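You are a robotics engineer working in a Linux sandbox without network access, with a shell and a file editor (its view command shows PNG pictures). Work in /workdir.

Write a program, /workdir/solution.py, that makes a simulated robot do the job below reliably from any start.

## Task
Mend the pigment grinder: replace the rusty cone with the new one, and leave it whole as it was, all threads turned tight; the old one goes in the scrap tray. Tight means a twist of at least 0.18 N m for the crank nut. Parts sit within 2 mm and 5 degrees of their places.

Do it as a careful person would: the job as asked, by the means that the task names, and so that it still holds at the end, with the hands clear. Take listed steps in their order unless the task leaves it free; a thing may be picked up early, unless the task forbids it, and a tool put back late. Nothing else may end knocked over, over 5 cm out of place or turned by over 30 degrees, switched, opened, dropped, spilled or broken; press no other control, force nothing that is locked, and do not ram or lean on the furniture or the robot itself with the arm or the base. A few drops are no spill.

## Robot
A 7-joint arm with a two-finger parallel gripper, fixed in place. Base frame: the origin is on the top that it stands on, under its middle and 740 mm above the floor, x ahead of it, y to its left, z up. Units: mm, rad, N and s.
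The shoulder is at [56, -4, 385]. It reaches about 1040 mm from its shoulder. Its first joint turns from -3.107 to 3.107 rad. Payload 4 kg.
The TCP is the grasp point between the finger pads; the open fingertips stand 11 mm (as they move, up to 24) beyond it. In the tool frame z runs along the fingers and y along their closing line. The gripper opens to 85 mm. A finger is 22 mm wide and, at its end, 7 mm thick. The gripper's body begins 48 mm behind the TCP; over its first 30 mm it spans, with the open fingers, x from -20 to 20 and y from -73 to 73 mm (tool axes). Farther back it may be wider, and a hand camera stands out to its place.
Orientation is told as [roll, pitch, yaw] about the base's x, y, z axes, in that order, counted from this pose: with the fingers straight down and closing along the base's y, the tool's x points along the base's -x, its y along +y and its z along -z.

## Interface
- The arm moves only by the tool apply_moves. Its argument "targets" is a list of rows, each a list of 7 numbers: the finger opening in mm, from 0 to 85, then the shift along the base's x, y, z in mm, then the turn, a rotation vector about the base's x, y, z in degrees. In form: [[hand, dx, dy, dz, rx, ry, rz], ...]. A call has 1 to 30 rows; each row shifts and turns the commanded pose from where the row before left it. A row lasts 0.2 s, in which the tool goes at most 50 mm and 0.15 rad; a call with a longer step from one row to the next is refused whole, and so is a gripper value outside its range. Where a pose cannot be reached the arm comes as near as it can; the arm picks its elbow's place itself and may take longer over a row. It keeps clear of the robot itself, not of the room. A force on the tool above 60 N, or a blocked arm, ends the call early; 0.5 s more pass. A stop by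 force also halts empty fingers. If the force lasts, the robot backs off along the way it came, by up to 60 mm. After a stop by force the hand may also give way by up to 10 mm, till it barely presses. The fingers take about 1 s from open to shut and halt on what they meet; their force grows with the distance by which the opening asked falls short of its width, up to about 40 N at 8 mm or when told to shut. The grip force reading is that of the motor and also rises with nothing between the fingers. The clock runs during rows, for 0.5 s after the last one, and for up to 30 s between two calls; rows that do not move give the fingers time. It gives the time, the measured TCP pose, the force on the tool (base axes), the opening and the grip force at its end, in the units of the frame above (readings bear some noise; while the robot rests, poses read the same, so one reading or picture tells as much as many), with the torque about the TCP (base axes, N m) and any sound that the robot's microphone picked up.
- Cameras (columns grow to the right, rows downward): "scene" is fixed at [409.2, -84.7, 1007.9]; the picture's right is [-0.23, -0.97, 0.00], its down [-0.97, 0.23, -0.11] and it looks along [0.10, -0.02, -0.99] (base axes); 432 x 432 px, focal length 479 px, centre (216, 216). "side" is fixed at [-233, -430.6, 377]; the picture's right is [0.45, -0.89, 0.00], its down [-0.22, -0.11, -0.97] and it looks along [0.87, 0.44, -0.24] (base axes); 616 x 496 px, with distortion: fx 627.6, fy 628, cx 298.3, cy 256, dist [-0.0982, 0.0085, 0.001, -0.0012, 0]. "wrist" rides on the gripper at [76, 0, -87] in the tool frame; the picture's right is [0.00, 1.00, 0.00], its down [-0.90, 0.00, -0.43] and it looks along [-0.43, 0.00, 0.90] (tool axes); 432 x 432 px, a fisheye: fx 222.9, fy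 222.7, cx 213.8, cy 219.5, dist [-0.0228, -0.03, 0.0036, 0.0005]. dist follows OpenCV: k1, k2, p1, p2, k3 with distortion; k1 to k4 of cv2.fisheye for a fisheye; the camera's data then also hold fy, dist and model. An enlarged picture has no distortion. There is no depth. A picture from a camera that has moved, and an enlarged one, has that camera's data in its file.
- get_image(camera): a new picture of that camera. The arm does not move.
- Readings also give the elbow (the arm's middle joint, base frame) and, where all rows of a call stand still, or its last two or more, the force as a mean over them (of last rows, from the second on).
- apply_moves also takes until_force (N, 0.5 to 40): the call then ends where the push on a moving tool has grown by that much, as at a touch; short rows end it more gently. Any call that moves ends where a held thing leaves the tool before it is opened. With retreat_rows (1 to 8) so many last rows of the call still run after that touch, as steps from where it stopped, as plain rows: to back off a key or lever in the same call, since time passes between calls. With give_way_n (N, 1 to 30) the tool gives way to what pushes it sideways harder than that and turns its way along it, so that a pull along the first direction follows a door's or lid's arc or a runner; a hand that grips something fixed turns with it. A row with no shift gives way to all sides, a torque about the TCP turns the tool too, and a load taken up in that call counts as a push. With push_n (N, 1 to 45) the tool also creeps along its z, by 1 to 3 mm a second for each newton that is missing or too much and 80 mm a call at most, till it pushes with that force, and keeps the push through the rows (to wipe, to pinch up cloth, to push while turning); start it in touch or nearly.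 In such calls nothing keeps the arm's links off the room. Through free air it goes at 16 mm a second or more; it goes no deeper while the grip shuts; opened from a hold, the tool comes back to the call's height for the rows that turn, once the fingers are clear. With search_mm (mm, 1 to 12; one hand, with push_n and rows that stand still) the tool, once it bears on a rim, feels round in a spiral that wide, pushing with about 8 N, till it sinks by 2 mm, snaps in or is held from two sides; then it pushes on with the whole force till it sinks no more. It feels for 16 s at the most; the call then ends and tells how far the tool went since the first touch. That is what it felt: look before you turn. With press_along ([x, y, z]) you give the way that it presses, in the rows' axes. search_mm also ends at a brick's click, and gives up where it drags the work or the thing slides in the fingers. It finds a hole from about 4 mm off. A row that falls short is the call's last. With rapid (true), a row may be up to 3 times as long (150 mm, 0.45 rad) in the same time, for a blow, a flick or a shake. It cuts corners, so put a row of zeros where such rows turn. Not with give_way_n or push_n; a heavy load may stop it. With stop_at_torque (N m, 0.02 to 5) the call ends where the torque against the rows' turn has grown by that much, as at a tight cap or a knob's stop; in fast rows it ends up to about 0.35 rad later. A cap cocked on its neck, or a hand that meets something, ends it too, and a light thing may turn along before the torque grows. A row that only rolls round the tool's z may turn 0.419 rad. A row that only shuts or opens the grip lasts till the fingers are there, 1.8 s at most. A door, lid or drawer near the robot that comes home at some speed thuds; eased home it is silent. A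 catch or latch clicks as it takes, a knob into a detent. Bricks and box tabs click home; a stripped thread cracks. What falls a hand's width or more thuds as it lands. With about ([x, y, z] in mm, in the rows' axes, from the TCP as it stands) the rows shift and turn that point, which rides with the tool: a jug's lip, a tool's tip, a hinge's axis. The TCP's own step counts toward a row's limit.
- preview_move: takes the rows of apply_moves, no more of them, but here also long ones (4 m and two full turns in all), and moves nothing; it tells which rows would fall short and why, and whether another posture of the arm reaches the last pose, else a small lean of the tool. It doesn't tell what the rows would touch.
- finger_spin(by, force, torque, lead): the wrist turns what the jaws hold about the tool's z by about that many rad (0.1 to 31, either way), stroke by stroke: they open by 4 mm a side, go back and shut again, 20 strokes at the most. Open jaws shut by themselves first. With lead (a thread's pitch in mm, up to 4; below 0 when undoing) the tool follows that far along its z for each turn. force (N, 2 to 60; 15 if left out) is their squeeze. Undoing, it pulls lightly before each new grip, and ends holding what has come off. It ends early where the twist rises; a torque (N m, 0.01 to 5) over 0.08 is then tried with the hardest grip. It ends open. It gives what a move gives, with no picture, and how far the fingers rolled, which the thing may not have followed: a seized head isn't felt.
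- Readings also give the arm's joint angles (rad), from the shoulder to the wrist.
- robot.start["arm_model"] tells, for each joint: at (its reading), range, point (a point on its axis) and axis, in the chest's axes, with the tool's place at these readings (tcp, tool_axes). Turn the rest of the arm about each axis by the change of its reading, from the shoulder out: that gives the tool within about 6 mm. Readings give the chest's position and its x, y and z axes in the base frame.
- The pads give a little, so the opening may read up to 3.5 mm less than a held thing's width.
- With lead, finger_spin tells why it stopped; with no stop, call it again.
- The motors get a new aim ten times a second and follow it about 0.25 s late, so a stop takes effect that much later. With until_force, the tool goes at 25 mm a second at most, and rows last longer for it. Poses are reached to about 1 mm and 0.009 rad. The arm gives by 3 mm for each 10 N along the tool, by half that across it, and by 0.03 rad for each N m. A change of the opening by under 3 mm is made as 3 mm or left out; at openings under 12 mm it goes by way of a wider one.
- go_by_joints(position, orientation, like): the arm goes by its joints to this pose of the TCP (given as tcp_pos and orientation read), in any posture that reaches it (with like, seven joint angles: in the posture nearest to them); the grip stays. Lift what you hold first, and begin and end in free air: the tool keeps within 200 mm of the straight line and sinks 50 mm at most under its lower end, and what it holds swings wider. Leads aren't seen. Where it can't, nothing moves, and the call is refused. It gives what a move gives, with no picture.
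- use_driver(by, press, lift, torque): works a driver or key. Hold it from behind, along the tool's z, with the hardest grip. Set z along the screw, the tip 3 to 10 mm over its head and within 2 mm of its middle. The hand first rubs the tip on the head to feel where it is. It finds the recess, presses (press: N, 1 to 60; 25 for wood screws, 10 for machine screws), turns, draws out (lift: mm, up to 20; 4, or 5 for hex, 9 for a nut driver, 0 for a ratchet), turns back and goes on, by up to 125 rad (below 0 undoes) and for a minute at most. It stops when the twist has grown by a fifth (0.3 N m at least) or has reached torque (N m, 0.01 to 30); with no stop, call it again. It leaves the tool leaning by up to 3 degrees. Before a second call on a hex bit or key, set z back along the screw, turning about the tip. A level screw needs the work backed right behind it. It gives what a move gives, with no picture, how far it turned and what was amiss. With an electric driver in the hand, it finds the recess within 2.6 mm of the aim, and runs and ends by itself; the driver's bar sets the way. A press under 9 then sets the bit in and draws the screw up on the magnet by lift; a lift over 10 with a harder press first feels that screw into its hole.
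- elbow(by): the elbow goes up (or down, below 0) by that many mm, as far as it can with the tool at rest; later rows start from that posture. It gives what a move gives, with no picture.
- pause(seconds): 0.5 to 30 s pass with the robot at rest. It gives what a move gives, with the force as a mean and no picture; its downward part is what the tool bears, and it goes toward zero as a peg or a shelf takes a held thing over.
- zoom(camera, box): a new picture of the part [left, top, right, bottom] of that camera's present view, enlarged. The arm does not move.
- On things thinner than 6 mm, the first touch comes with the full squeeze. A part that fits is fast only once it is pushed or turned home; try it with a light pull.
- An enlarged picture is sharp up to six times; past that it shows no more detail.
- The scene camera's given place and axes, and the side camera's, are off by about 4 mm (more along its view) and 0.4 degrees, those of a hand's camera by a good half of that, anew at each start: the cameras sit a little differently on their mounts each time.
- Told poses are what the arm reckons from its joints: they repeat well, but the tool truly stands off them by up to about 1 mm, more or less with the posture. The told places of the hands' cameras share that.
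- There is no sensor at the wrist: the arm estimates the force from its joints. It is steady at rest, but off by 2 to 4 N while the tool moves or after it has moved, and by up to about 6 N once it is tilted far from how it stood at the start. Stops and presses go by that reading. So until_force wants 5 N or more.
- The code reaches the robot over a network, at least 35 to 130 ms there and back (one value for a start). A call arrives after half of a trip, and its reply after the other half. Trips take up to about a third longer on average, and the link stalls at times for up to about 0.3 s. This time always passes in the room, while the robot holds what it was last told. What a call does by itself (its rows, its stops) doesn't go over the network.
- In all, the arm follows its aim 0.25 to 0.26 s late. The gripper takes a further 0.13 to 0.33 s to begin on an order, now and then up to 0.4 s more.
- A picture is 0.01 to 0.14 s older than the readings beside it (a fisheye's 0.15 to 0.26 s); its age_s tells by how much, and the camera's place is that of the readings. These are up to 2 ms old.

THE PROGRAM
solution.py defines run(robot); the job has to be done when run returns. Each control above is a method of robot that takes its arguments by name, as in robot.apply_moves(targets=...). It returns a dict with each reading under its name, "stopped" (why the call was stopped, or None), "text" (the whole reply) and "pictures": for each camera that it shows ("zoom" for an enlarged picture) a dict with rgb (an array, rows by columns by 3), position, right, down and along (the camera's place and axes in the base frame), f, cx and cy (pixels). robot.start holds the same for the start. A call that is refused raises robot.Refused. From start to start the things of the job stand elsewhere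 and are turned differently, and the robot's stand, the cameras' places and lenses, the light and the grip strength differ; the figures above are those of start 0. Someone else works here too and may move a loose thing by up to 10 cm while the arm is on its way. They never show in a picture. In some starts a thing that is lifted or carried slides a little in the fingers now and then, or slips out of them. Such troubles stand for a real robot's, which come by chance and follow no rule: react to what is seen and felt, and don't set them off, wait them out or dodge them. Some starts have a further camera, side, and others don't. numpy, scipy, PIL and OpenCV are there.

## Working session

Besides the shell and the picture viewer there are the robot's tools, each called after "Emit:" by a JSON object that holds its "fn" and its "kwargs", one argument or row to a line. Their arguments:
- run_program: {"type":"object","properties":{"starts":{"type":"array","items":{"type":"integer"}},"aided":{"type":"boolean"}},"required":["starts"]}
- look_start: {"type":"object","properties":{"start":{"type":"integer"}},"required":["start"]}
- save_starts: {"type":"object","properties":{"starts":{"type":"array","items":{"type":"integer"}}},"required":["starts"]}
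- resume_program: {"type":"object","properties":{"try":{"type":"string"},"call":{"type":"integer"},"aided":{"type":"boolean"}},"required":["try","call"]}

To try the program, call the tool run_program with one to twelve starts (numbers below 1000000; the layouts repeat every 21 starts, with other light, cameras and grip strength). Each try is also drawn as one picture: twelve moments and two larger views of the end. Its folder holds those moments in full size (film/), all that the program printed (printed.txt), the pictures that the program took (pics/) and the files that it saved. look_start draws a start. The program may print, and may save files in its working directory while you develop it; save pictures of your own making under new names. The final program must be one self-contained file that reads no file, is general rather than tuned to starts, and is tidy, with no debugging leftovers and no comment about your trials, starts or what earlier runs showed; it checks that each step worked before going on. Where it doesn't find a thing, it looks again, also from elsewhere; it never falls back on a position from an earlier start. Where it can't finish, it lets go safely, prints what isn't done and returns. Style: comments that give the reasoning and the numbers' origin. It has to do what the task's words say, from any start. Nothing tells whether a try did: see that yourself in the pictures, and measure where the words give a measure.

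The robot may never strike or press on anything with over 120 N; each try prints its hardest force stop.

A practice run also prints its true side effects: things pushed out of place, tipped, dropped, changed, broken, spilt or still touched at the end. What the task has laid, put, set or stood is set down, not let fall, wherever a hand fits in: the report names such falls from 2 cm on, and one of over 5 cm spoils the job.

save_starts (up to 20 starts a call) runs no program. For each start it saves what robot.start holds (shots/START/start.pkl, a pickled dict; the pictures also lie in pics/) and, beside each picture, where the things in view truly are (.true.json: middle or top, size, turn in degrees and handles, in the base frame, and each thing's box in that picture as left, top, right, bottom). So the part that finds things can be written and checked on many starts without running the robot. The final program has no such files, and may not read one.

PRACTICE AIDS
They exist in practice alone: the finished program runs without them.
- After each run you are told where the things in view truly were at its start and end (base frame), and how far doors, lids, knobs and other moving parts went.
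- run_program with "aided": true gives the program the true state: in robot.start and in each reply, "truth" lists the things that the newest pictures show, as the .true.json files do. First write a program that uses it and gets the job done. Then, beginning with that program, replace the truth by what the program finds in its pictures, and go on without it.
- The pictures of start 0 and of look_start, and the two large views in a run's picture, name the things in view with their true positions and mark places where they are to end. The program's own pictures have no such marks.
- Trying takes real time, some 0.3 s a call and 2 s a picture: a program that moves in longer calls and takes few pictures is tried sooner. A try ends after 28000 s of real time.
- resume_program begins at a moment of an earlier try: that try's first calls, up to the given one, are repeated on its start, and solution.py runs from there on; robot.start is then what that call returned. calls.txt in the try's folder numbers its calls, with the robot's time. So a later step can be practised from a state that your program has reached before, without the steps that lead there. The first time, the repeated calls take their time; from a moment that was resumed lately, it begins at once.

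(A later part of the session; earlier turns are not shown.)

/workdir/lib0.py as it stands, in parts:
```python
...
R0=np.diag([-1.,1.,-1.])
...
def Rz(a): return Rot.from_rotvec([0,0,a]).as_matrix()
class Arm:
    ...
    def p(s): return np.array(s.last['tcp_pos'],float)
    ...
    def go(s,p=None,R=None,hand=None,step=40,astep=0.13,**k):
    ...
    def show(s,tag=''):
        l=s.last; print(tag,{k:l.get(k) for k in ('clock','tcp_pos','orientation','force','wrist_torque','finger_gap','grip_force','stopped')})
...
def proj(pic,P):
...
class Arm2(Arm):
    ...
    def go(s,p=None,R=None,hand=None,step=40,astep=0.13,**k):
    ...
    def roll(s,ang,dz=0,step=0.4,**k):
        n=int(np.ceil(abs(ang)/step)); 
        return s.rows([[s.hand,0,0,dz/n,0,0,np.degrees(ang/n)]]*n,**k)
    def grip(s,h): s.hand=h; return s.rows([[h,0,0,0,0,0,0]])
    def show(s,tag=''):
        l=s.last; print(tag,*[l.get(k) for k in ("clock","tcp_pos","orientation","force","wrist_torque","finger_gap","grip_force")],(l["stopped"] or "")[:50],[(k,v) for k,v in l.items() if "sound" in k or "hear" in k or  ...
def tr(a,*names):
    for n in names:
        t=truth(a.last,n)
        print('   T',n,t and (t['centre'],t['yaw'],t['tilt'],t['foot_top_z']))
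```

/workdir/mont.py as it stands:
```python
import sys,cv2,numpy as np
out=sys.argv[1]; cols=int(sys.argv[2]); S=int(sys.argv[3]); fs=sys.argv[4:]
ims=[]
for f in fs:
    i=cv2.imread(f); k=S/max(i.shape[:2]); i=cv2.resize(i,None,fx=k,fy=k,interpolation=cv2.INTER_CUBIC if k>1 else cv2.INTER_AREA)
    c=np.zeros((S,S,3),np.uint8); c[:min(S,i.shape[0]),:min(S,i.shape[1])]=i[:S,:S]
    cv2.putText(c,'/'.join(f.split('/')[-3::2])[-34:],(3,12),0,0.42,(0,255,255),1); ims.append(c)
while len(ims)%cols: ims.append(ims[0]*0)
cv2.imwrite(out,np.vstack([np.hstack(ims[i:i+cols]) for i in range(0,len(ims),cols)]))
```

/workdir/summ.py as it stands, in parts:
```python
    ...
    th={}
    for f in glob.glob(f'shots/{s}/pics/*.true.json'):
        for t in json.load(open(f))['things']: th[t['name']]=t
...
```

```bash
cd /workdir; d=$(ls -d runs/* | tail -1); cat $d/printed.txt | sed 's/stopped in row//; s/: the force on the tool changed by//' | cut -c1-170;  python3 mont.py pics/a.png 4 480 $(ls $d/pics/*zoom.png | tail -8); tail -1 $d/calls.txt
```

```text
rusty 252.4 [435.2, -20.0, 93.6] [0.002, 0.005, 2.971] [1.0, 2.7, 1.7] [0.0, 0.17, 0.0] 22.1 40.0  []
   T rusty cone ([435.0, -20.0, 63.0], -11.0, 0, [46.0, 80.0])
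lift 254.7 [435.1, -21.0, 200.8] [0.003, 0.003, 2.971] [0.0, 0.1, -2.7] [0.15, 0.04, 0.1] 22.1 39.7  []
   T rusty cone ([435.0, -21.0, 170.0], -11.0, 0, [153.0, 187.0])
down 261.4 [736.0, -11.6, 51.9] [0.003, 0.005, 2.971] [1.8, 0.9, -0.5] [-0.07, 0.25, 0.1] 22.1 39.7  8 []
   T rusty cone ([736.0, -11.0, 21.0], -11.0, 0, [4.0, 38.0])
   T rusty cone ([736.0, -11.0, 21.0], -11.0, 0, [4.0, 38.0])
 270.7 [255.8, -11.8, 217.3] [0.003, 0.003, 2.971] [0.3, 1.0, 1.9] [0.05, 0.02, 0.08] 45.2 0.1  []
new 273.6 [255.7, -11.6, 214.1] [0.003, 0.005, 2.971] [1.3, 0.4, 2.5] [0.14, 0.21, 0.05] 10.5 0.1  []
   T new cone ([213.0, -12.0, 25.0], -17.0, 0, [8.0, 42.0])
   T new cone ([213.0, -12.0, 25.0], -17.0, 0, [8.0, 42.0])
   T new cone ([213.0, -12.0, 25.0], -17.0, 0, [8.0, 42.0])
down 282.7 [478.8, -20.3, 324.5] [0.004, 0.004, 2.971] [1.3, 1.4, 3.7] [-0.06, 0.2, 0.2] 10.5 0.0  []
   T new cone ([213.0, -12.0, 25.0], -17.0, 0, [8.0, 42.0])
   T pigment grinder ([435.0, -20.0, 65.0], -11.0, 0, [0.0, 129.0])
   T new cone ([213.0, -12.0, 25.0], -17.0, 0, [8.0, 42.0])
down 289.4 [436.0, -19.7, 166.5] [0.004, 0.005, 2.971] [0.6, 1.7, 3.4] [-0.06, 0.26, 0.13] 10.5 0.0  []
   T new cone ([213.0, -12.0, 25.0], -17.0, 0, [8.0, 42.0])
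   T pigment grinder ([435.0, -20.0, 65.0], -11.0, 0, [0.0, 129.0])
   T new cone ([213.0, -12.0, 25.0], -17.0, 0, [8.0, 42.0])
down 293.5 [437.1, -20.5, 164.7] [0.004, 0.004, 2.971] [-1.0, 0.3, 1.4] [0.07, -0.14, 0.12] 10.5 0.1  []
   T new cone ([213.0, -12.0, 25.0], -17.0, 0, [8.0, 42.0])
   T pigment grinder ([435.0, -20.0, 65.0], -11.0, 0, [0.0, 129.0])
   T new cone ([213.0, -12.0, 25.0], -17.0, 0, [8.0, 42.0])
down 297.6 [437.0, -20.0, 165.2] [0.004, 0.004, 2.971] [0.4, -0.2, 2.8] [0.21, 0.06, 0.2] 10.5 0.0  []
   T new cone ([213.0, -12.0, 25.0], -17.0, 0, [8.0, 42.0])
   T pigment grinder ([435.0, -20.0, 65.0], -11.0, 0, [0.0, 129.0])
   T new cone ([213.0, -12.0, 25.0], -17.0, 0, [8.0, 42.0])
down 301.8 [437.9, -20.0, 166.1] [0.004, 0.004, 2.971] [0.7, -0.2, 2.9] [0.2, 0.11, 0.1] 10.5 0.1  []
   T new cone ([213.0, -12.0, 25.0], -17.0, 0, [8.0, 42.0])
   T pigment grinder ([435.0, -20.0, 65.0], -11.0, 0, [0.0, 129.0])
   T new cone ([213.0, -12.0, 25.0], -17.0, 0, [8.0, 42.0])
down 305.9 [435.3, -18.5, 164.9] [0.004, 0.004, 2.971] [0.4, 1.0, 3.0] [0.03, 0.11, 0.14] 10.5 0.1  []
   T new cone ([213.0, -12.0, 25.0], -17.0, 0, [8.0, 42.0])
   T pigment grinder ([435.0, -20.0, 65.0], -11.0, 0, [0.0, 129.0])
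   T new cone ([213.0, -12.0, 25.0], -17.0, 0, [8.0, 42.0])
down 310.0 [434.8, -18.4, 164.8] [0.004, 0.004, 2.971] [0.7, 0.6, 2.2] [0.1, 0.19, 0.16] 10.5 0.1  []
   T new cone ([213.0, -12.0, 25.0], -17.0, 0, [8.0, 42.0])
   T pigment grinder ([435.0, -20.0, 65.0], -11.0, 0, [0.0, 129.0])
   T new cone ([213.0, -12.0, 25.0], -17.0, 0, [8.0, 42.0])
down 314.1 [434.7, -16.6, 166.1] [0.004, 0.004, 2.971] [-0.7, 0.1, 2.3] [0.13, 0.05, 0.16] 10.5 0.0  []
   T new cone ([213.0, -12.0, 25.0], -17.0, 0, [8.0, 42.0])
   T pigment grinder ([435.0, -20.0, 65.0], -11.0, 0, [0.0, 129.0])
down 318.2 [435.4, -20.3, 165.2] [0.004, 0.004, 2.971] [-0.7, 1.0, 1.7] [0.08, 0.0, 0.08] 10.5 0.2  []
 321.5 [435.3, -20.2, 105.5] [0.004, 0.004, 2.971] [1.2, 1.1, 2.8] [0.09, 0.25, 0.16] 10.5 0.0  []
down 323.9 [435.3, -20.3, 84.8] [0.004, 0.004, 2.971] [0.6, 1.2, 1.9] [0.07, 0.1, 0.18] 10.5 0.1  []
   T new cone ([213.0, -12.0, 25.0], -17.0, 0, [8.0, 42.0])
   T pigment grinder ([435.0, -20.0, 65.0], -11.0, 0, [0.0, 129.0])
   T new cone ([213.0, -12.0, 25.0], -17.0, 0, [8.0, 42.0])
   T grinder hopper ([437.0, -20.0, 79.0], -15.0, 0, [57.0, 101.0])
down 338.1 [435.4, -19.6, 99.2] [0.003, 0.004, 2.97] [0.5, 0.2, -0.4] [0.09, 0.18, 0.26] 55.8 39.2  8 []
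   T grinder hopper ([436.0, -20.0, 68.0], -15.0, 0, [46.0, 90.0])
   T pigment grinder ([435.0, -20.0, 65.0], -11.0, 0, [0.0, 129.0])
   T grinder hopper ([438.0, -20.0, 78.0], -15.0, 0, [56.0, 100.0])
down 341.6 [437.2, -20.0, 104.8] [0.003, 0.004, 2.97] [-0.2, 0.1, -0.9] [0.17, 0.03, 0.06] 55.8 40.1  5 []
   T grinder hopper ([438.0, -20.0, 74.0], -15.0, 1, [51.0, 97.0])
   T pigment grinder ([435.0, -20.0, 65.0], -11.0, 0, [0.0, 129.0])
   T grinder hopper ([439.0, -21.0, 79.0], -15.0, 1, [57.0, 102.0])
down 344.8 [437.8, -20.1, 105.0] [0.003, 0.004, 2.97] [1.2, 1.8, -1.0] [-0.1, 0.22, 0.2] 55.8 39.5  4 []
   T grinder hopper ([439.0, -20.0, 74.0], -15.0, 2, [51.0, 97.0])
   T pigment grinder ([435.0, -20.0, 65.0], -11.0, 0, [0.0, 129.0])
   T grinder hopper ([437.0, -18.0, 79.0], -15.0, 2, [56.0, 102.0])
down 348.1 [435.6, -17.9, 105.0] [0.003, 0.004, 2.97] [0.1, 0.8, -1.2] [0.1, 0.15, 0.12] 55.8 39.7  5 []
   T grinder hopper ([436.0, -18.0, 74.0], -15.0, 2, [51.0, 97.0])
   T pigment grinder ([435.0, -20.0, 65.0], -11.0, 0, [0.0, 129.0])
down 351.4 [434.6, -19.5, 103.3] [0.003, 0.004, 2.97] [-0.8, 0.1, -0.8] [0.15, -0.12, 0.13] 55.8 39.6  5 []
   T grinder hopper ([435.0, -19.0, 68.0], -15.0, 0, [46.0, 90.0])
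down 368.2 [435.5, -20.1, 118.8] [0.002, 0.004, 2.971] [1.1, 2.1, 3.1] [0.08, 0.16, 0.14] 22.4 39.3  23: the force on the tool changed b []
   T hopper cover ([435.0, -20.0, 95.0], -11.0, 0, [84.0, 106.0])
down 384.4 [434.7, -19.9, 132.2] [0.002, 0.004, 2.971] [1.1, 0.5, 2.5] [0.21, 0.22, 0.18] 22.4 39.7  15: the force on the tool changed b []
   T grinder crank ([464.0, -25.0, 121.0], -10.0, 0, [106.0, 136.0])
   T grinder crank ([465.0, -25.0, 120.0], -10.0, 3, [102.0, 137.0])
   T crank nut ([436.0, -22.0, 143.0], -149.0, 0, [134.0, 151.0])
 398.9 [434.7, -20.9, 164.3] [0.002, 0.007, -0.916] [0.4, 1.3, 1.3] [-0.01, 0.17, 0.21] 27.5 39.4  []
251 398.9 s apply_moves
```

View /workdir/pics/a.png

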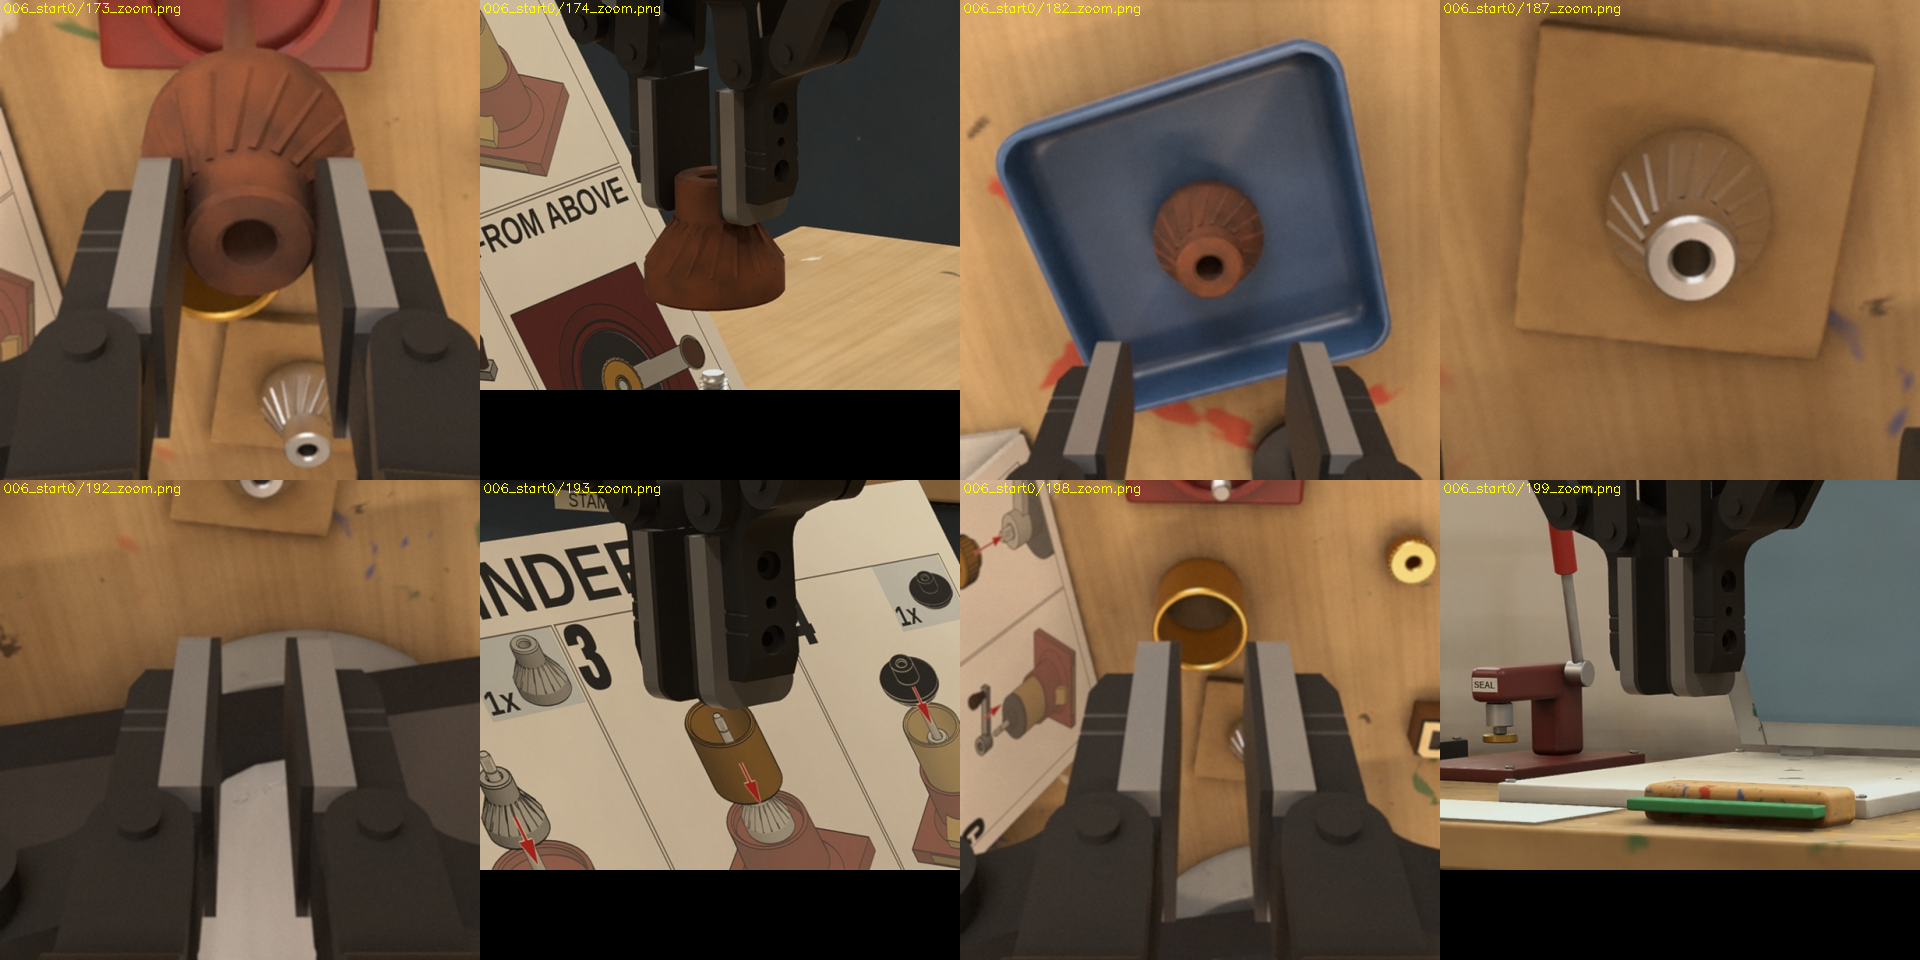

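```bash
cd /workdir; python3 -c "
import pickle,numpy as np
for s in range(20):
    d=pickle.load(open(f'shots/{s}/start.pkl','rb')); m=d['arm_model']; print(s,d['chest position'],m['point'][0],m['point'][1],d['joint angles'],m['range'][3],m['range'][6])
"; cat > ex6.py <<'E'
def run(robot):
    a=Arm2(robot); a.hand=10
    g=np.array([435.,-20,0])
    side=robot.get_image(camera='side')['pictures']['side']
    a.go([433.7,-19,164],Rz(a.yaw)@R0); tr(a,'crank nut'); a.show()
    a.go([*a.cp[:2],152],step=1.5,until_force=6); a.show('down'); print(a.last['text']); tr(a,'crank nut','grinder crank')
    a.go(a.cp+[0,0,-1]); a.show()
    for k in range(4):
        a.roll(-0.8,-0.16,step=0.2); a.show('r'); tr(a,'crank nut')
    a.go(a.cp+[0,0,3]); a.show('pull'); tr(a,'crank nut'); a.go(a.cp+[0,0,-3])
    a.roll(-1.6,-0.3); a.show('r'); tr(a,'crank nut')
    for i in range(10):
        a.grip(38); a.roll(4.8); a.go([435,-20,a.cp[2]]); a.show('back'); tr(a,'crank nut')
        a.grip(10); a.show('grip')
        a.roll(-4.8,-4.8*1.25/6.283,step=0.2,stop_at_torque=0.3); a.show('r'); tr(a,'crank nut','grinder crank','pigment grinder')
        if a.last['stopped']: 
            print(a.last['text']); break
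    for k in range(12):
        a.roll(-0.05); a.show('r'); tr(a,'crank nut','grinder crank','pigment grinder')
E
cat lib0.py ex6.py > solution.py
```

```text
0 [-0.2, 0.1, 384.8] [60.0, 0.0, -128.3] [56.1, -3.7, 0.0] [-0.803, 0.267, 0.084, 1.759, -0.024, 1.117, -2.246] [0.03491, 2.53073] [-3.05433, 3.05433]
1 [0.0, 0.1, 384.8] [60.0, 0.0, -128.3] [56.6, -4.2, 0.0] [-0.677, 0.436, 0.098, 1.635, -0.047, 1.072, -2.353] [0.03491, 2.53073] [-3.05433, 3.05433]
2 [0.2, 0.1, 384.7] [60.0, 0.0, -128.3] [64.8, -2.3, 0.0] [1.122, 0.545, -0.141, 1.524, 0.084, 1.077, 1.859] [0.03491, 2.53073] [-3.05433, 3.05433]
3 [0.2, -0.1, 384.8] [60.0, 0.0, -128.3] [63.1, -4.4, 0.0] [0.621, 0.545, -0.187, 1.478, 0.106, 1.129, 2.313] [0.03491, 2.53073] [-3.05433, 3.05433]
4 [-0.1, -0.1, 384.9] [60.0, 0.0, -128.3] [55.9, -3.5, 0.0] [-0.873, 0.497, 0.073, 1.58, -0.04, 1.065, -2.187] [0.03491, 2.53073] [-3.05433, 3.05433]
5 [0.1, 0.2, 384.8] [60.0, 0.0, -128.3] [63.3, -4.3, 0.0] [0.656, 0.37, -0.141, 1.522, 0.054, 1.253, 2.335] [0.03491, 2.53073] [-3.05433, 3.05433]
6 [0.1, 0.1, 384.6] [60.0, 0.0, -128.3] [65.4, 0.1, 0.0] [1.587, 0.553, 0.066, 1.393, -0.04, 1.197, 1.625] [0.03491, 2.53073] [-3.05433, 3.05433]
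7 [-0.1, 0.0, 384.8] [60.0, 0.0, -128.3] [56.1, -3.6, 0.0] [-0.824, 0.532, 0.08, 1.484, -0.045, 1.126, -2.227] [0.03491, 2.53073] [-3.05433, 3.05433]
8 [0.1, 0.1, 384.7] [60.0, 0.0, -128.3] [65.3, 0.7, 0.0] [1.696, 0.529, -0.553, 1.339, 0.276, 1.349, 0.894] [0.03491, 2.53073] [-3.05433, 3.05433]
9 [-0.1, 0.1, 384.9] [60.0, 0.0, -128.3] [65.3, 0.6, 0.0] [1.682, 0.403, -0.091, 1.442, 0.037, 1.297, 1.367] [0.03491, 2.53073] [-3.05433, 3.05433]
10 [0.0, 0.2, 384.8] [60.0, 0.0, -128.3] [58.8, -5.2, 0.0] [-0.216, 0.414, -0.834, 1.758, 0.333, 1.121, 2.419] [0.03491, 2.53073] [-3.05433, 3.05433]
11 [0.0, -0.1, 384.8] [60.0, 0.0, -128.3] [64.9, -2.3, 0.0] [1.133, 0.581, -0.105, 1.45, 0.063, 1.115, 1.892] [0.03491, 2.53073] [-3.05433, 3.05433]
12 [-0.0, 0.0, 384.6] [60.0, 0.0, -128.3] [61.5, -5.2, 0.0] [0.286, 0.457, -0.414, 1.658, 0.204, 1.068, 2.379] [0.03491, 2.53073] [-3.05433, 3.05433]
13 [-0.2, -0.2, 384.6] [60.0, 0.0, -128.3] [65.4, 0.4, 0.0] [1.649, 0.473, -0.08, 1.424, 0.038, 1.244, 1.408] [0.03491, 2.53073] [-3.05433, 3.05433]
14 [-0.1, -0.0, 384.8] [60.0, 0.0, -128.3] [57.3, -4.6, 0.0] [-0.525, 0.492, -1.14, 1.58, 0.456, 1.365, 2.477] [0.03491, 2.53073] [-3.05433, 3.05433]
15 [0.1, 0.1, 384.7] [60.0, 0.0, -128.3] [58.0, -5.0, 0.0] [-0.389, 0.731, -0.955, 1.548, 0.627, 1.196, 2.461] [0.03491, 2.53073] [-3.05433, 3.05433]
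16 [0.0, 0.1, 384.7] [60.0, 0.0, -128.3] [65.4, -0.1, 0.0] [1.546, 0.482, -0.084, 1.428, 0.04, 1.234, 1.506] [0.03491, 2.53073] [-3.05433, 3.05433]
17 [0.0, 0.1, 384.8] [60.0, 0.0, -128.3] [58.7, -5.2, 0.0] [-0.243, 0.349, -0.759, 1.644, 0.25, 1.248, 2.578] [0.03491, 2.53073] [-3.05433, 3.05433]
18 [-0.1, 0.1, 384.7] [60.0, 0.0, -128.3] [57.1, -4.5, 0.0] [-0.576, 0.468, 0.239, 1.328, -0.108, 1.358, -2.328] [0.03491, 2.53073] [-3.05433, 3.05433]
19 [0.0, 0.1, 384.8] [60.0, 0.0, -128.3] [64.5, -3.0, 0.0] [0.984, 0.567, -0.113, 1.424, 0.066, 1.155, 2.033] [0.03491, 2.53073] [-3.05433, 3.05433]
```

Emit:
{"fn": "resume_program", "kwargs": {
  "try": "006_start0",
  "call": 251,
  "aided": true
}}

```text
start 0: the program ran to its end; ended at 570 s after 73 calls; force stops 2, the hardest at 60 N; side effects: none; picture: runs/007_start0/film.png
truly, at the start (base frame, mm): pigment grinder middle [435.0, -20.0, 65.0], turned -11.0 degrees; new cone middle [213.0, -12.0, 25.0], turned -17.0 degrees; grinder hopper middle [435.0, -20.0, 68.0], turned -11.0 degrees; hopper cover middle [435.0, -20.0, 95.0], turned -11.0 degrees; grinder crank middle [464.0, -25.0, 121.0], turned -11.0 degrees; crank nut middle [435.0, -20.0, 128.0], turned -11.0 degrees; scrap top [736.0, -11.0, 4.0], turned 7.0 degrees; letter r block middle [200.0, -132.0, 12.0], turned -14.0 degrees
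truly, at the end (base frame, mm): pigment grinder middle [435.0, -20.0, 65.0], turned -11.0 degrees; new cone middle [213.0, -12.0, 25.0], turned -17.0 degrees; grinder hopper middle [321.0, 9.0, 22.0], turned -11.0 degrees; hopper cover middle [624.0, -10.0, 11.0], turned -15.0 degrees; grinder crank middle [465.0, -22.0, 94.0], turned -5.0 degrees; crank nut middle [524.0, 67.0, 9.0], turned -16.0 degrees; rusty cone middle [435.0, -19.0, 63.0], turned 0.0 degrees; scrap top [737.0, -10.0, 4.0], turned 7.0 degrees; grinder leaflet middle [450.0, 181.0, 133.0], turned -1.0 degrees; spares board middle [213.0, -12.0, 9.0], turned -17.0 degrees; letter r block middle [200.0, -132.0, 12.0], turned -14.0 degrees; scrap tray middle [737.0, -10.0, 13.0], turned 7.0 degrees
])
   T grinder crank ([465.0, -22.0, 94.0], -5.0, 3, [77.0, 111.0])
   T pigment grinder ([435.0, -20.0, 65.0], -11.0, 0, [0.0, 129.0])
r 563.6 [435.3, -20.3, 152.1] [-0.003, 0.0, 0.325] [-1.1, 1.1, -0.1] [0.02, -0.03, 0.12] 10.5 0.1  []
   T crank nut ([524.0, 67.0, 9.0], -16.0, 180, [0.0, 17.0])
   T grinder crank ([465.0, -22.0, 94.0], -5.0, 3, [77.0, 111.0])
   T pigment grinder ([435.0, -20.0, 65.0], -11.0, 0, [0.0, 129.0])
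r 564.4 [435.3, -20.1, 152.1] [-0.004, 0.0, 0.274] [0.4, 1.0, 1.0] [0.07, 0.18, 0.21] 10.5 0.1  []
   T crank nut ([524.0, 67.0, 9.0], -16.0, 180, [0.0, 17.0])
   T grinder crank ([465.0, -22.0, 94.0], -5.0, 3, [77.0, 111.0])
   T pigment grinder ([435.0, -20.0, 65.0], -11.0, 0, [0.0, 129.0])
r 565.3 [435.3, -19.3, 151.9] [-0.003, 0.0, 0.22] [0.4, 1.0, 1.5] [-0.02, 0.04, 0.22] 10.5 0.0  []
   T crank nut ([524.0, 67.0, 9.0], -16.0, 180, [0.0, 17.0])
   T grinder crank ([465.0, -22.0, 94.0], -5.0, 3, [77.0, 111.0])
   T pigment grinder ([435.0, -20.0, 65.0], -11.0, 0, [0.0, 129.0])
r 566.1 [435.3, -19.7, 151.7] [-0.004, 0.002, 0.171] [1.6, -0.2, 2.8] [0.23, 0.29, 0.15] 10.5 0.1  []
   T crank nut ([524.0, 67.0, 9.0], -16.0, 180, [0.0, 17.0])
   T grinder crank ([465.0, -22.0, 94.0], -5.0, 3, [77.0, 111.0])
   T pigment grinder ([435.0, -20.0, 65.0], -11.0, 0, [0.0, 129.0])
r 567.0 [435.4, -19.5, 151.7] [-0.004, 0.0, 0.122] [0.1, -1.2, 0.8] [0.28, 0.07, 0.13] 10.5 0.1  []
   T crank nut ([524.0, 67.0, 9.0], -16.0, 180, [0.0, 17.0])
   T grinder crank ([465.0, -22.0, 94.0], -5.0, 3, [77.0, 111.0])
   T pigment grinder ([435.0, -20.0, 65.0], -11.0, 0, [0.0, 129.0])
r 567.8 [435.4, -20.4, 151.9] [-0.004, 0.0, 0.075] [0.0, 0.6, -0.3] [0.01, 0.06, 0.18] 10.5 0.1  []
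   T crank nut ([524.0, 67.0, 9.0], -16.0, 180, [0.0, 17.0])
   T grinder crank ([465.0, -22.0, 94.0], -5.0, 3, [77.0, 111.0])
   T pigment grinder ([435.0, -20.0, 65.0], -11.0, 0, [0.0, 129.0])
r 568.6 [435.5, -20.3, 152.0] [-0.004, 0.0, 0.026] [1.2, 0.0, 0.8] [0.11, 0.21, 0.16] 10.5 0.0  []
   T crank nut ([524.0, 67.0, 9.0], -16.0, 180, [0.0, 17.0])
   T grinder crank ([465.0, -22.0, 94.0], -5.0, 3, [77.0, 111.0])
   T pigment grinder ([435.0, -20.0, 65.0], -11.0, 0, [0.0, 129.0])
r 569.5 [435.3, -20.1, 151.9] [-0.003, 0.0, -0.024] [-1.5, 0.7, 0.2] [0.05, -0.13, 0.16] 10.5 0.2  []
   T crank nut ([524.0, 67.0, 9.0], -16.0, 180, [0.0, 17.0])
   T grinder crank ([465.0, -22.0, 94.0], -5.0, 3, [77.0, 111.0])
   T pigment grinder ([435.0, -20.0, 65.0], -11.0, 0, [0.0, 129.0])
```

```bash
cd /workdir; d=$(ls -d runs/* | tail -1); cat $d/printed.txt | sed 's/stopped in row//; s/: the force on the tool changed by//' | grep -v "pigment grinder (\[435.0, -20.0, 65.0\], -11.0" | cut -c1-190 | sed 's/\.0,/,/g; s/\.0\]/]/g; s/, / /g'
```

```text
   T crank nut ([439 -24 148] -149 1 [140 157])
 406.6 [433.9 -18 163.6] [0.002 0 -0.915] [-0.4 -0.8 -0.9] [0.25 0.03 0.15] 27.5 38.8  []
down 409.1 [434 -17.8 153.3] [0 0 -0.915] [1 -0.7 2.9] [0.21 0.21 0.2] 27.5 38.2  8 []
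clock: 409.1
tcp_pos: [434 -17.8 153.3]
orientation: [0 0 -0.915]
force: [1 -0.7 2.9]
wrist_torque: [0.21 0.21 0.2]
finger_gap: 27.5
grip_force: 38.2
joint angles: [-0.841 1.3 -1.543 2.054 1.342 1.421 1.033]
elbow: [321 -309 504]
joints allow a turn about the tool's z of: [6.283 -2.094]
chest position: [-0.2 0.1 384.8]
chest axes: [[1 0 0] [0 1 0] [0 0 1]]
stops so far: 2 the hardest at 60 N
 8 as much as was asked; the commanded pose now lies on the row's line as far along as the tool got
   T crank nut ([439 -24 138] -149 1 [129 147])
   T grinder crank ([465 -23 108] -6 3 [91 125])
 409.9 [434.1 -17.9 153.3] [0.002 0 -0.915] [0.8 -0.8 5.3] [0.21 0.21 0.19] 27.5 37.9  []
r 411.3 [434.2 -17.8 153.3] [0.002 0 -1.719] [0.1 -1.5 5.1] [0.27 0.1 0.12] 27.5 37.9  []
   T crank nut ([433 -25 138] 165 1 [129 147])
r 412.8 [433.8 -18.3 153.2] [0 0.002 -2.515] [0.4 0.9 3.7] [-0.03 0.16 0.1] 27.5 38.8  []
   T crank nut ([428 -22 138] 120 1 [129 146])
r 414.3 [433.7 -18.1 153.2] [-0.002 0.003 2.967] [-0.8 -0.1 5.3] [0.06 -0.11 0.16] 27.5 38.1  []
   T crank nut ([427 -17 138] 74 1 [129 147])
r 415.7 [433.8 -18.1 153.2] [-0.002 0.003 2.166] [0.5 -0.1 3.5] [0.11 0.08 0.1] 27.5 38.5  []
   T crank nut ([430 -12 138] 28 1 [129 147])
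pull 416.6 [433.5 -17.9 154.9] [-0.001 0.004 2.171] [-0.2 0.5 -2.7] [-0.05 -0.01 0.07] 27.5 38.4  []
   T crank nut ([430 -12 139] 28 1 [131 148])
r 419.2 [434 -18.2 152.7] [-0.002 0.004 0.566] [1.1 -0.6 2.6] [0.29 0.17 0.05] 27.5 38.2  []
   T crank nut ([441 -14 138] -65 3 [128 147])
back 426.2 [434.4 -20.6 151.6] [0.002 0.002 -0.911] [-0.3 2 1.1] [-0.07 0.07 0.15] 38.4 0.1  []
   T crank nut ([524 67 9] -16 180 [0 17])
grip 427.7 [434.4 -20.5 151.5] [0.002 0.002 -0.911] [-0.4 2 1.1] [-0.07 0.06 0.16] 10.5 0.0  []
r 433.1 [434.7 -20.2 151.8] [0.002 0.004 0.569] [0.9 -0.2 0.8] [0.23 0.19 0.16] 10.5 0.1  []
   T crank nut ([524 67 9] -16 180 [0 17])
   T grinder crank ([465 -22 94] -5 3 [77 111])
back 440.3 [434.4 -20.3 152.1] [-0.003 -0.002 -0.913] [0.7 1.2 -0.7] [-0.04 0.15 0.04] 38.4 0.1  []
   T crank nut ([524 67 9] -16 180 [0 17])
grip 441.9 [435.1 -20.5 151.9] [-0.003 -0.002 -0.913] [0.2 1.9 0.8] [-0.18 0.05 0.06] 10.5 0.0  []
r 447.4 [434.4 -19.9 151.5] [0.002 0.002 0.571] [1.3 0.3 0.6] [0.04 0.21 0.17] 10.5 0.0  []
   T crank nut ([524 67 9] -16 180 [0 17])
   T grinder crank ([465 -22 94] -5 3 [77 111])
back 454.4 [435.6 -20.2 151.9] [0.002 0.006 -0.911] [-0.5 1 1.1] [-0.03 0.04 0.18] 38.4 0.1  []
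   T crank nut ([524 67 9] -16 180 [0 17])
grip 455.8 [435.6 -20.1 151.8] [0.002 0.007 -0.911] [-0.5 1 1.1] [-0.04 0.03 0.18] 10.5 0.2  []
r 461.3 [435.7 -20.1 152.2] [-0.002 0 0.567] [-0.9 -0.1 0.8] [0.16 0.01 0.17] 10.5 0.0  []
   T crank nut ([524 67 9] -16 180 [0 17])
   T grinder crank ([465 -22 94] -5 3 [77 111])
back 468.4 [434.7 -19.6 151.6] [-0.002 -0.002 -0.913] [1.1 1.5 0.8] [-0.09 0.18 0.17] 38.4 0.1  []
   T crank nut ([524 67 9] -16 180 [0 17])
grip 469.8 [434.7 -19.6 151.6] [-0.002 -0.002 -0.913] [1.2 1.5 0.8] [-0.08 0.18 0.18] 10.5 0.0  []
r 475.2 [435 -19.6 152.5] [-0.002 0 0.567] [-0.1 0.7 0.4] [0.01 0.14 0.1] 10.5 0.2  []
   T crank nut ([524 67 9] -16 180 [0 17])
   T grinder crank ([465 -22 94] -5 3 [77 111])
back 482.4 [434.7 -20.4 152.2] [0 0.005 -0.909] [0.9 0.5 -0.1] [0.02 0.16 0.13] 38.4 0.0  []
   T crank nut ([524 67 9] -16 180 [0 17])
grip 483.8 [434.7 -20.4 152.2] [0 0.005 -0.909] [0.9 0.5 -0.1] [0.01 0.17 0.13] 10.5 0.0  []
r 489.2 [434.9 -20.5 152.1] [-0.003 0 0.569] [0.8 1.3 1.4] [0.01 0.24 0.06] 10.5 0.1  []
   T crank nut ([524 67 9] -16 180 [0 17])
   T grinder crank ([465 -22 94] -5 3 [77 111])
back 496.4 [434.8 -20.3 151.9] [-0.001 0.002 -0.911] [1.3 1.7 0.8] [-0.02 0.4 0.08] 38.4 0.0  []
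   T crank nut ([524 67 9] -16 180 [0 17])
grip 497.8 [434.8 -20.3 151.8] [-0.001 0.002 -0.911] [1.3 1.8 0.8] [-0.02 0.4 0.09] 10.5 0.0  []
r 503.2 [434.9 -19.9 151.4] [0.002 0 0.571] [0.1 -0.9 0.3] [0.29 0 0.12] 10.5 0.1  []
   T crank nut ([524 67 9] -16 180 [0 17])
   T grinder crank ([465 -22 94] -5 3 [77 111])
back 510.2 [435.2 -19.5 152.1] [0 0.003 -0.915] [0.4 -0.2 0.9] [0.14 0.13 0.13] 38.4 0.1  []
   T crank nut ([524 67 9] -16 180 [0 17])
grip 511.7 [435.2 -19.5 152.1] [0.002 0.003 -0.915] [0.4 -0.2 0.8] [0.14 0.12 0.12] 10.5 0.0  []
r 517.2 [435.1 -19.7 152.5] [-0.005 0 0.571] [0.4 2 0] [-0.14 0.12 0.03] 10.5 0.1  []
   T crank nut ([524 67 9] -16 180 [0 17])
   T grinder crank ([465 -22 94] -5 3 [77 111])
back 524.3 [435 -19.8 151.7] [0 0.005 -0.911] [0.4 0 1.1] [0.16 0.29 0.09] 38.4 0.0  []
   T crank nut ([524 67 9] -16 180 [0 17])
grip 525.7 [435 -20.3 151.8] [0 0.005 -0.911] [0.3 0 0.6] [0.21 0.17 0.18] 10.5 0.0  []
r 531.2 [434.7 -20.7 152.7] [-0.003 0.002 0.565] [0.2 0.6 -0.7] [0.08 0.09 0.14] 10.5 0.1  []
   T crank nut ([524 67 9] -16 180 [0 17])
   T grinder crank ([465 -22 94] -5 3 [77 111])
back 538.4 [435.7 -19.5 151.4] [0.002 0.003 -0.915] [-0.3 0.4 0.1] [0.05 0.06 0.16] 38.4 0.0  []
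   T crank nut ([524 67 9] -16 180 [0 17])
grip 539.8 [435.6 -19.4 151.3] [0.002 0.003 -0.915] [-0.3 0.4 0.1] [0.06 0.05 0.16] 10.5 0.0  []
r 545.3 [435.1 -19.6 151.4] [-0.004 0 0.567] [1.3 0.7 0.6] [0.06 0.29 0.13] 10.5 0.0  []
   T crank nut ([524 67 9] -16 180 [0 17])
   T grinder crank ([465 -22 94] -5 3 [77 111])
back 552.5 [435.3 -19.4 151.7] [-0.002 -0.004 -0.914] [0.3 0.2 1.5] [0.2 0.2 0.14] 38.4 0.0  []
   T crank nut ([524 67 9] -16 180 [0 17])
grip 553.9 [435.3 -19.9 151.7] [-0.002 -0.004 -0.914] [0.8 0.8 1.3] [0.05 0.19 0.17] 10.5 0.1  []
r 559.4 [435.1 -20.1 151.6] [-0.003 -0.002 0.569] [-0.7 -1.5 0.7] [0.38 -0.02 0.26] 10.5 0.1  []
   T crank nut ([524 67 9] -16 180 [0 17])
   T grinder crank ([465 -22 94] -5 3 [77 111])
r 560.2 [435.1 -19.9 151.3] [-0.004 -0.002 0.524] [0.2 -0.2 0.4] [0.15 0.13 0.25] 10.5 0.1  []
   T crank nut ([524 67 9] -16 180 [0 17])
   T grinder crank ([465 -22 94] -5 3 [77 111])
r 561.1 [435.2 -19.8 151.4] [-0.003 -0.002 0.474] [0.7 -0.3 1] [0.19 0.13 0.28] 10.5 0.1  []
   T crank nut ([524 67 9] -16 180 [0 17])
   T grinder crank ([465 -22 94] -5 3 [77 111])
r 561.9 [435.1 -20 151.3] [-0.004 0 0.426] [0.7 -1 1.3] [0.24 0.11 0.21] 10.5 0.1  []
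   T crank nut ([524 67 9] -16 180 [0 17])
   T grinder crank ([465 -22 94] -5 3 [77 111])
r 562.8 [435.2 -20.1 152.3] [-0.003 0 0.372] [0.3 0.1 -0.4] [0.13 0.15 0.1] 10.5 0.0  []
   T crank nut ([524 67 9] -16 180 [0 17])
   T grinder crank ([465 -22 94] -5 3 [77 111])
r 563.6 [435.3 -20.3 152.1] [-0.003 0 0.325] [-1.1 1.1 -0.1] [0.02 -0.03 0.12] 10.5 0.1  []
   T crank nut ([524 67 9] -16 180 [0 17])
   T grinder crank ([465 -22 94] -5 3 [77 111])
r 564.4 [435.3 -20.1 152.1] [-0.004 0 0.274] [0.4 1 1] [0.07 0.18 0.21] 10.5 0.1  []
   T crank nut ([524 67 9] -16 180 [0 17])
   T grinder crank ([465 -22 94] -5 3 [77 111])
r 565.3 [435.3 -19.3 151.9] [-0.003 0 0.22] [0.4 1 1.5] [-0.02 0.04 0.22] 10.5 0.0  []
   T crank nut ([524 67 9] -16 180 [0 17])
   T grinder crank ([465 -22 94] -5 3 [77 111])
r 566.1 [435.3 -19.7 151.7] [-0.004 0.002 0.171] [1.6 -0.2 2.8] [0.23 0.29 0.15] 10.5 0.1  []
   T crank nut ([524 67 9] -16 180 [0 17])
   T grinder crank ([465 -22 94] -5 3 [77 111])
r 567.0 [435.4 -19.5 151.7] [-0.004 0 0.122] [0.1 -1.2 0.8] [0.28 0.07 0.13] 10.5 0.1  []
   T crank nut ([524 67 9] -16 180 [0 17])
   T grinder crank ([465 -22 94] -5 3 [77 111])
r 567.8 [435.4 -20.4 151.9] [-0.004 0 0.075] [0 0.6 -0.3] [0.01 0.06 0.18] 10.5 0.1  []
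   T crank nut ([524 67 9] -16 180 [0 17])
   T grinder crank ([465 -22 94] -5 3 [77 111])
r 568.6 [435.5 -20.3 152] [-0.004 0 0.026] [1.2 0 0.8] [0.11 0.21 0.16] 10.5 0.0  []
   T crank nut ([524 67 9] -16 180 [0 17])
   T grinder crank ([465 -22 94] -5 3 [77 111])
r 569.5 [435.3 -20.1 151.9] [-0.003 0 -0.024] [-1.5 0.7 0.2] [0.05 -0.13 0.16] 10.5 0.2  []
   T crank nut ([524 67 9] -16 180 [0 17])
   T grinder crank ([465 -22 94] -5 3 [77 111])
```

```bash
cd /workdir; cat > ortho.py <<'E'
from lib0 import *
import json,glob
ims=[]
for s in range(20):
    d=pickle.load(open(f'shots/{s}/start.pkl','rb')); pic=d['pictures']['scene']
    th={t['name']:t for f in glob.glob(f'shots/{s}/pics/*.true.json') for t in json.load(open(f))['things']}
    g=th['pigment grinder']['centre']; az=np.arctan2(g[1],g[0]); b=np.round((az+0.3)/(np.pi/4))*np.pi/4
    U,V=np.meshgrid(np.arange(-100,900,2.5),np.arange(330,-420,-2.5))
    P=np.stack([U,V,0*U],-1).reshape(-1,3)@Rz(b).T
    uv=proj(pic,P).reshape(*U.shape,2).astype(np.float32)
    im=cv2.remap(pic['rgb'][...,::-1].copy(),uv[...,0],uv[...,1],cv2.INTER_LINEAR)
    def px(p): q=Rz(-b)@np.array([p[0],p[1],0.]); return int((q[0]+100)/2.5),int((330-q[1])/2.5)
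    cv2.circle(im,px([60,0]),int(260/2.5),(0,255,0),1); cv2.circle(im,px([60,0]),int(715/2.5),(0,255,0),1); cv2.circle(im,px([60,0]),3,(0,255,0),-1)
    cv2.circle(im,px(g),2,(255,255,0),-1)
    cv2.putText(im,f'{s} {np.degrees(b):.0f}',(3,14),0,0.5,(0,255,255),1); ims.append(im)
cv2.imwrite('pics/a.png',np.vstack([np.hstack(ims[i:i+4]) for i in range(0,20,4)]))
E
python3 ortho.py
```

```text
(no output)
```

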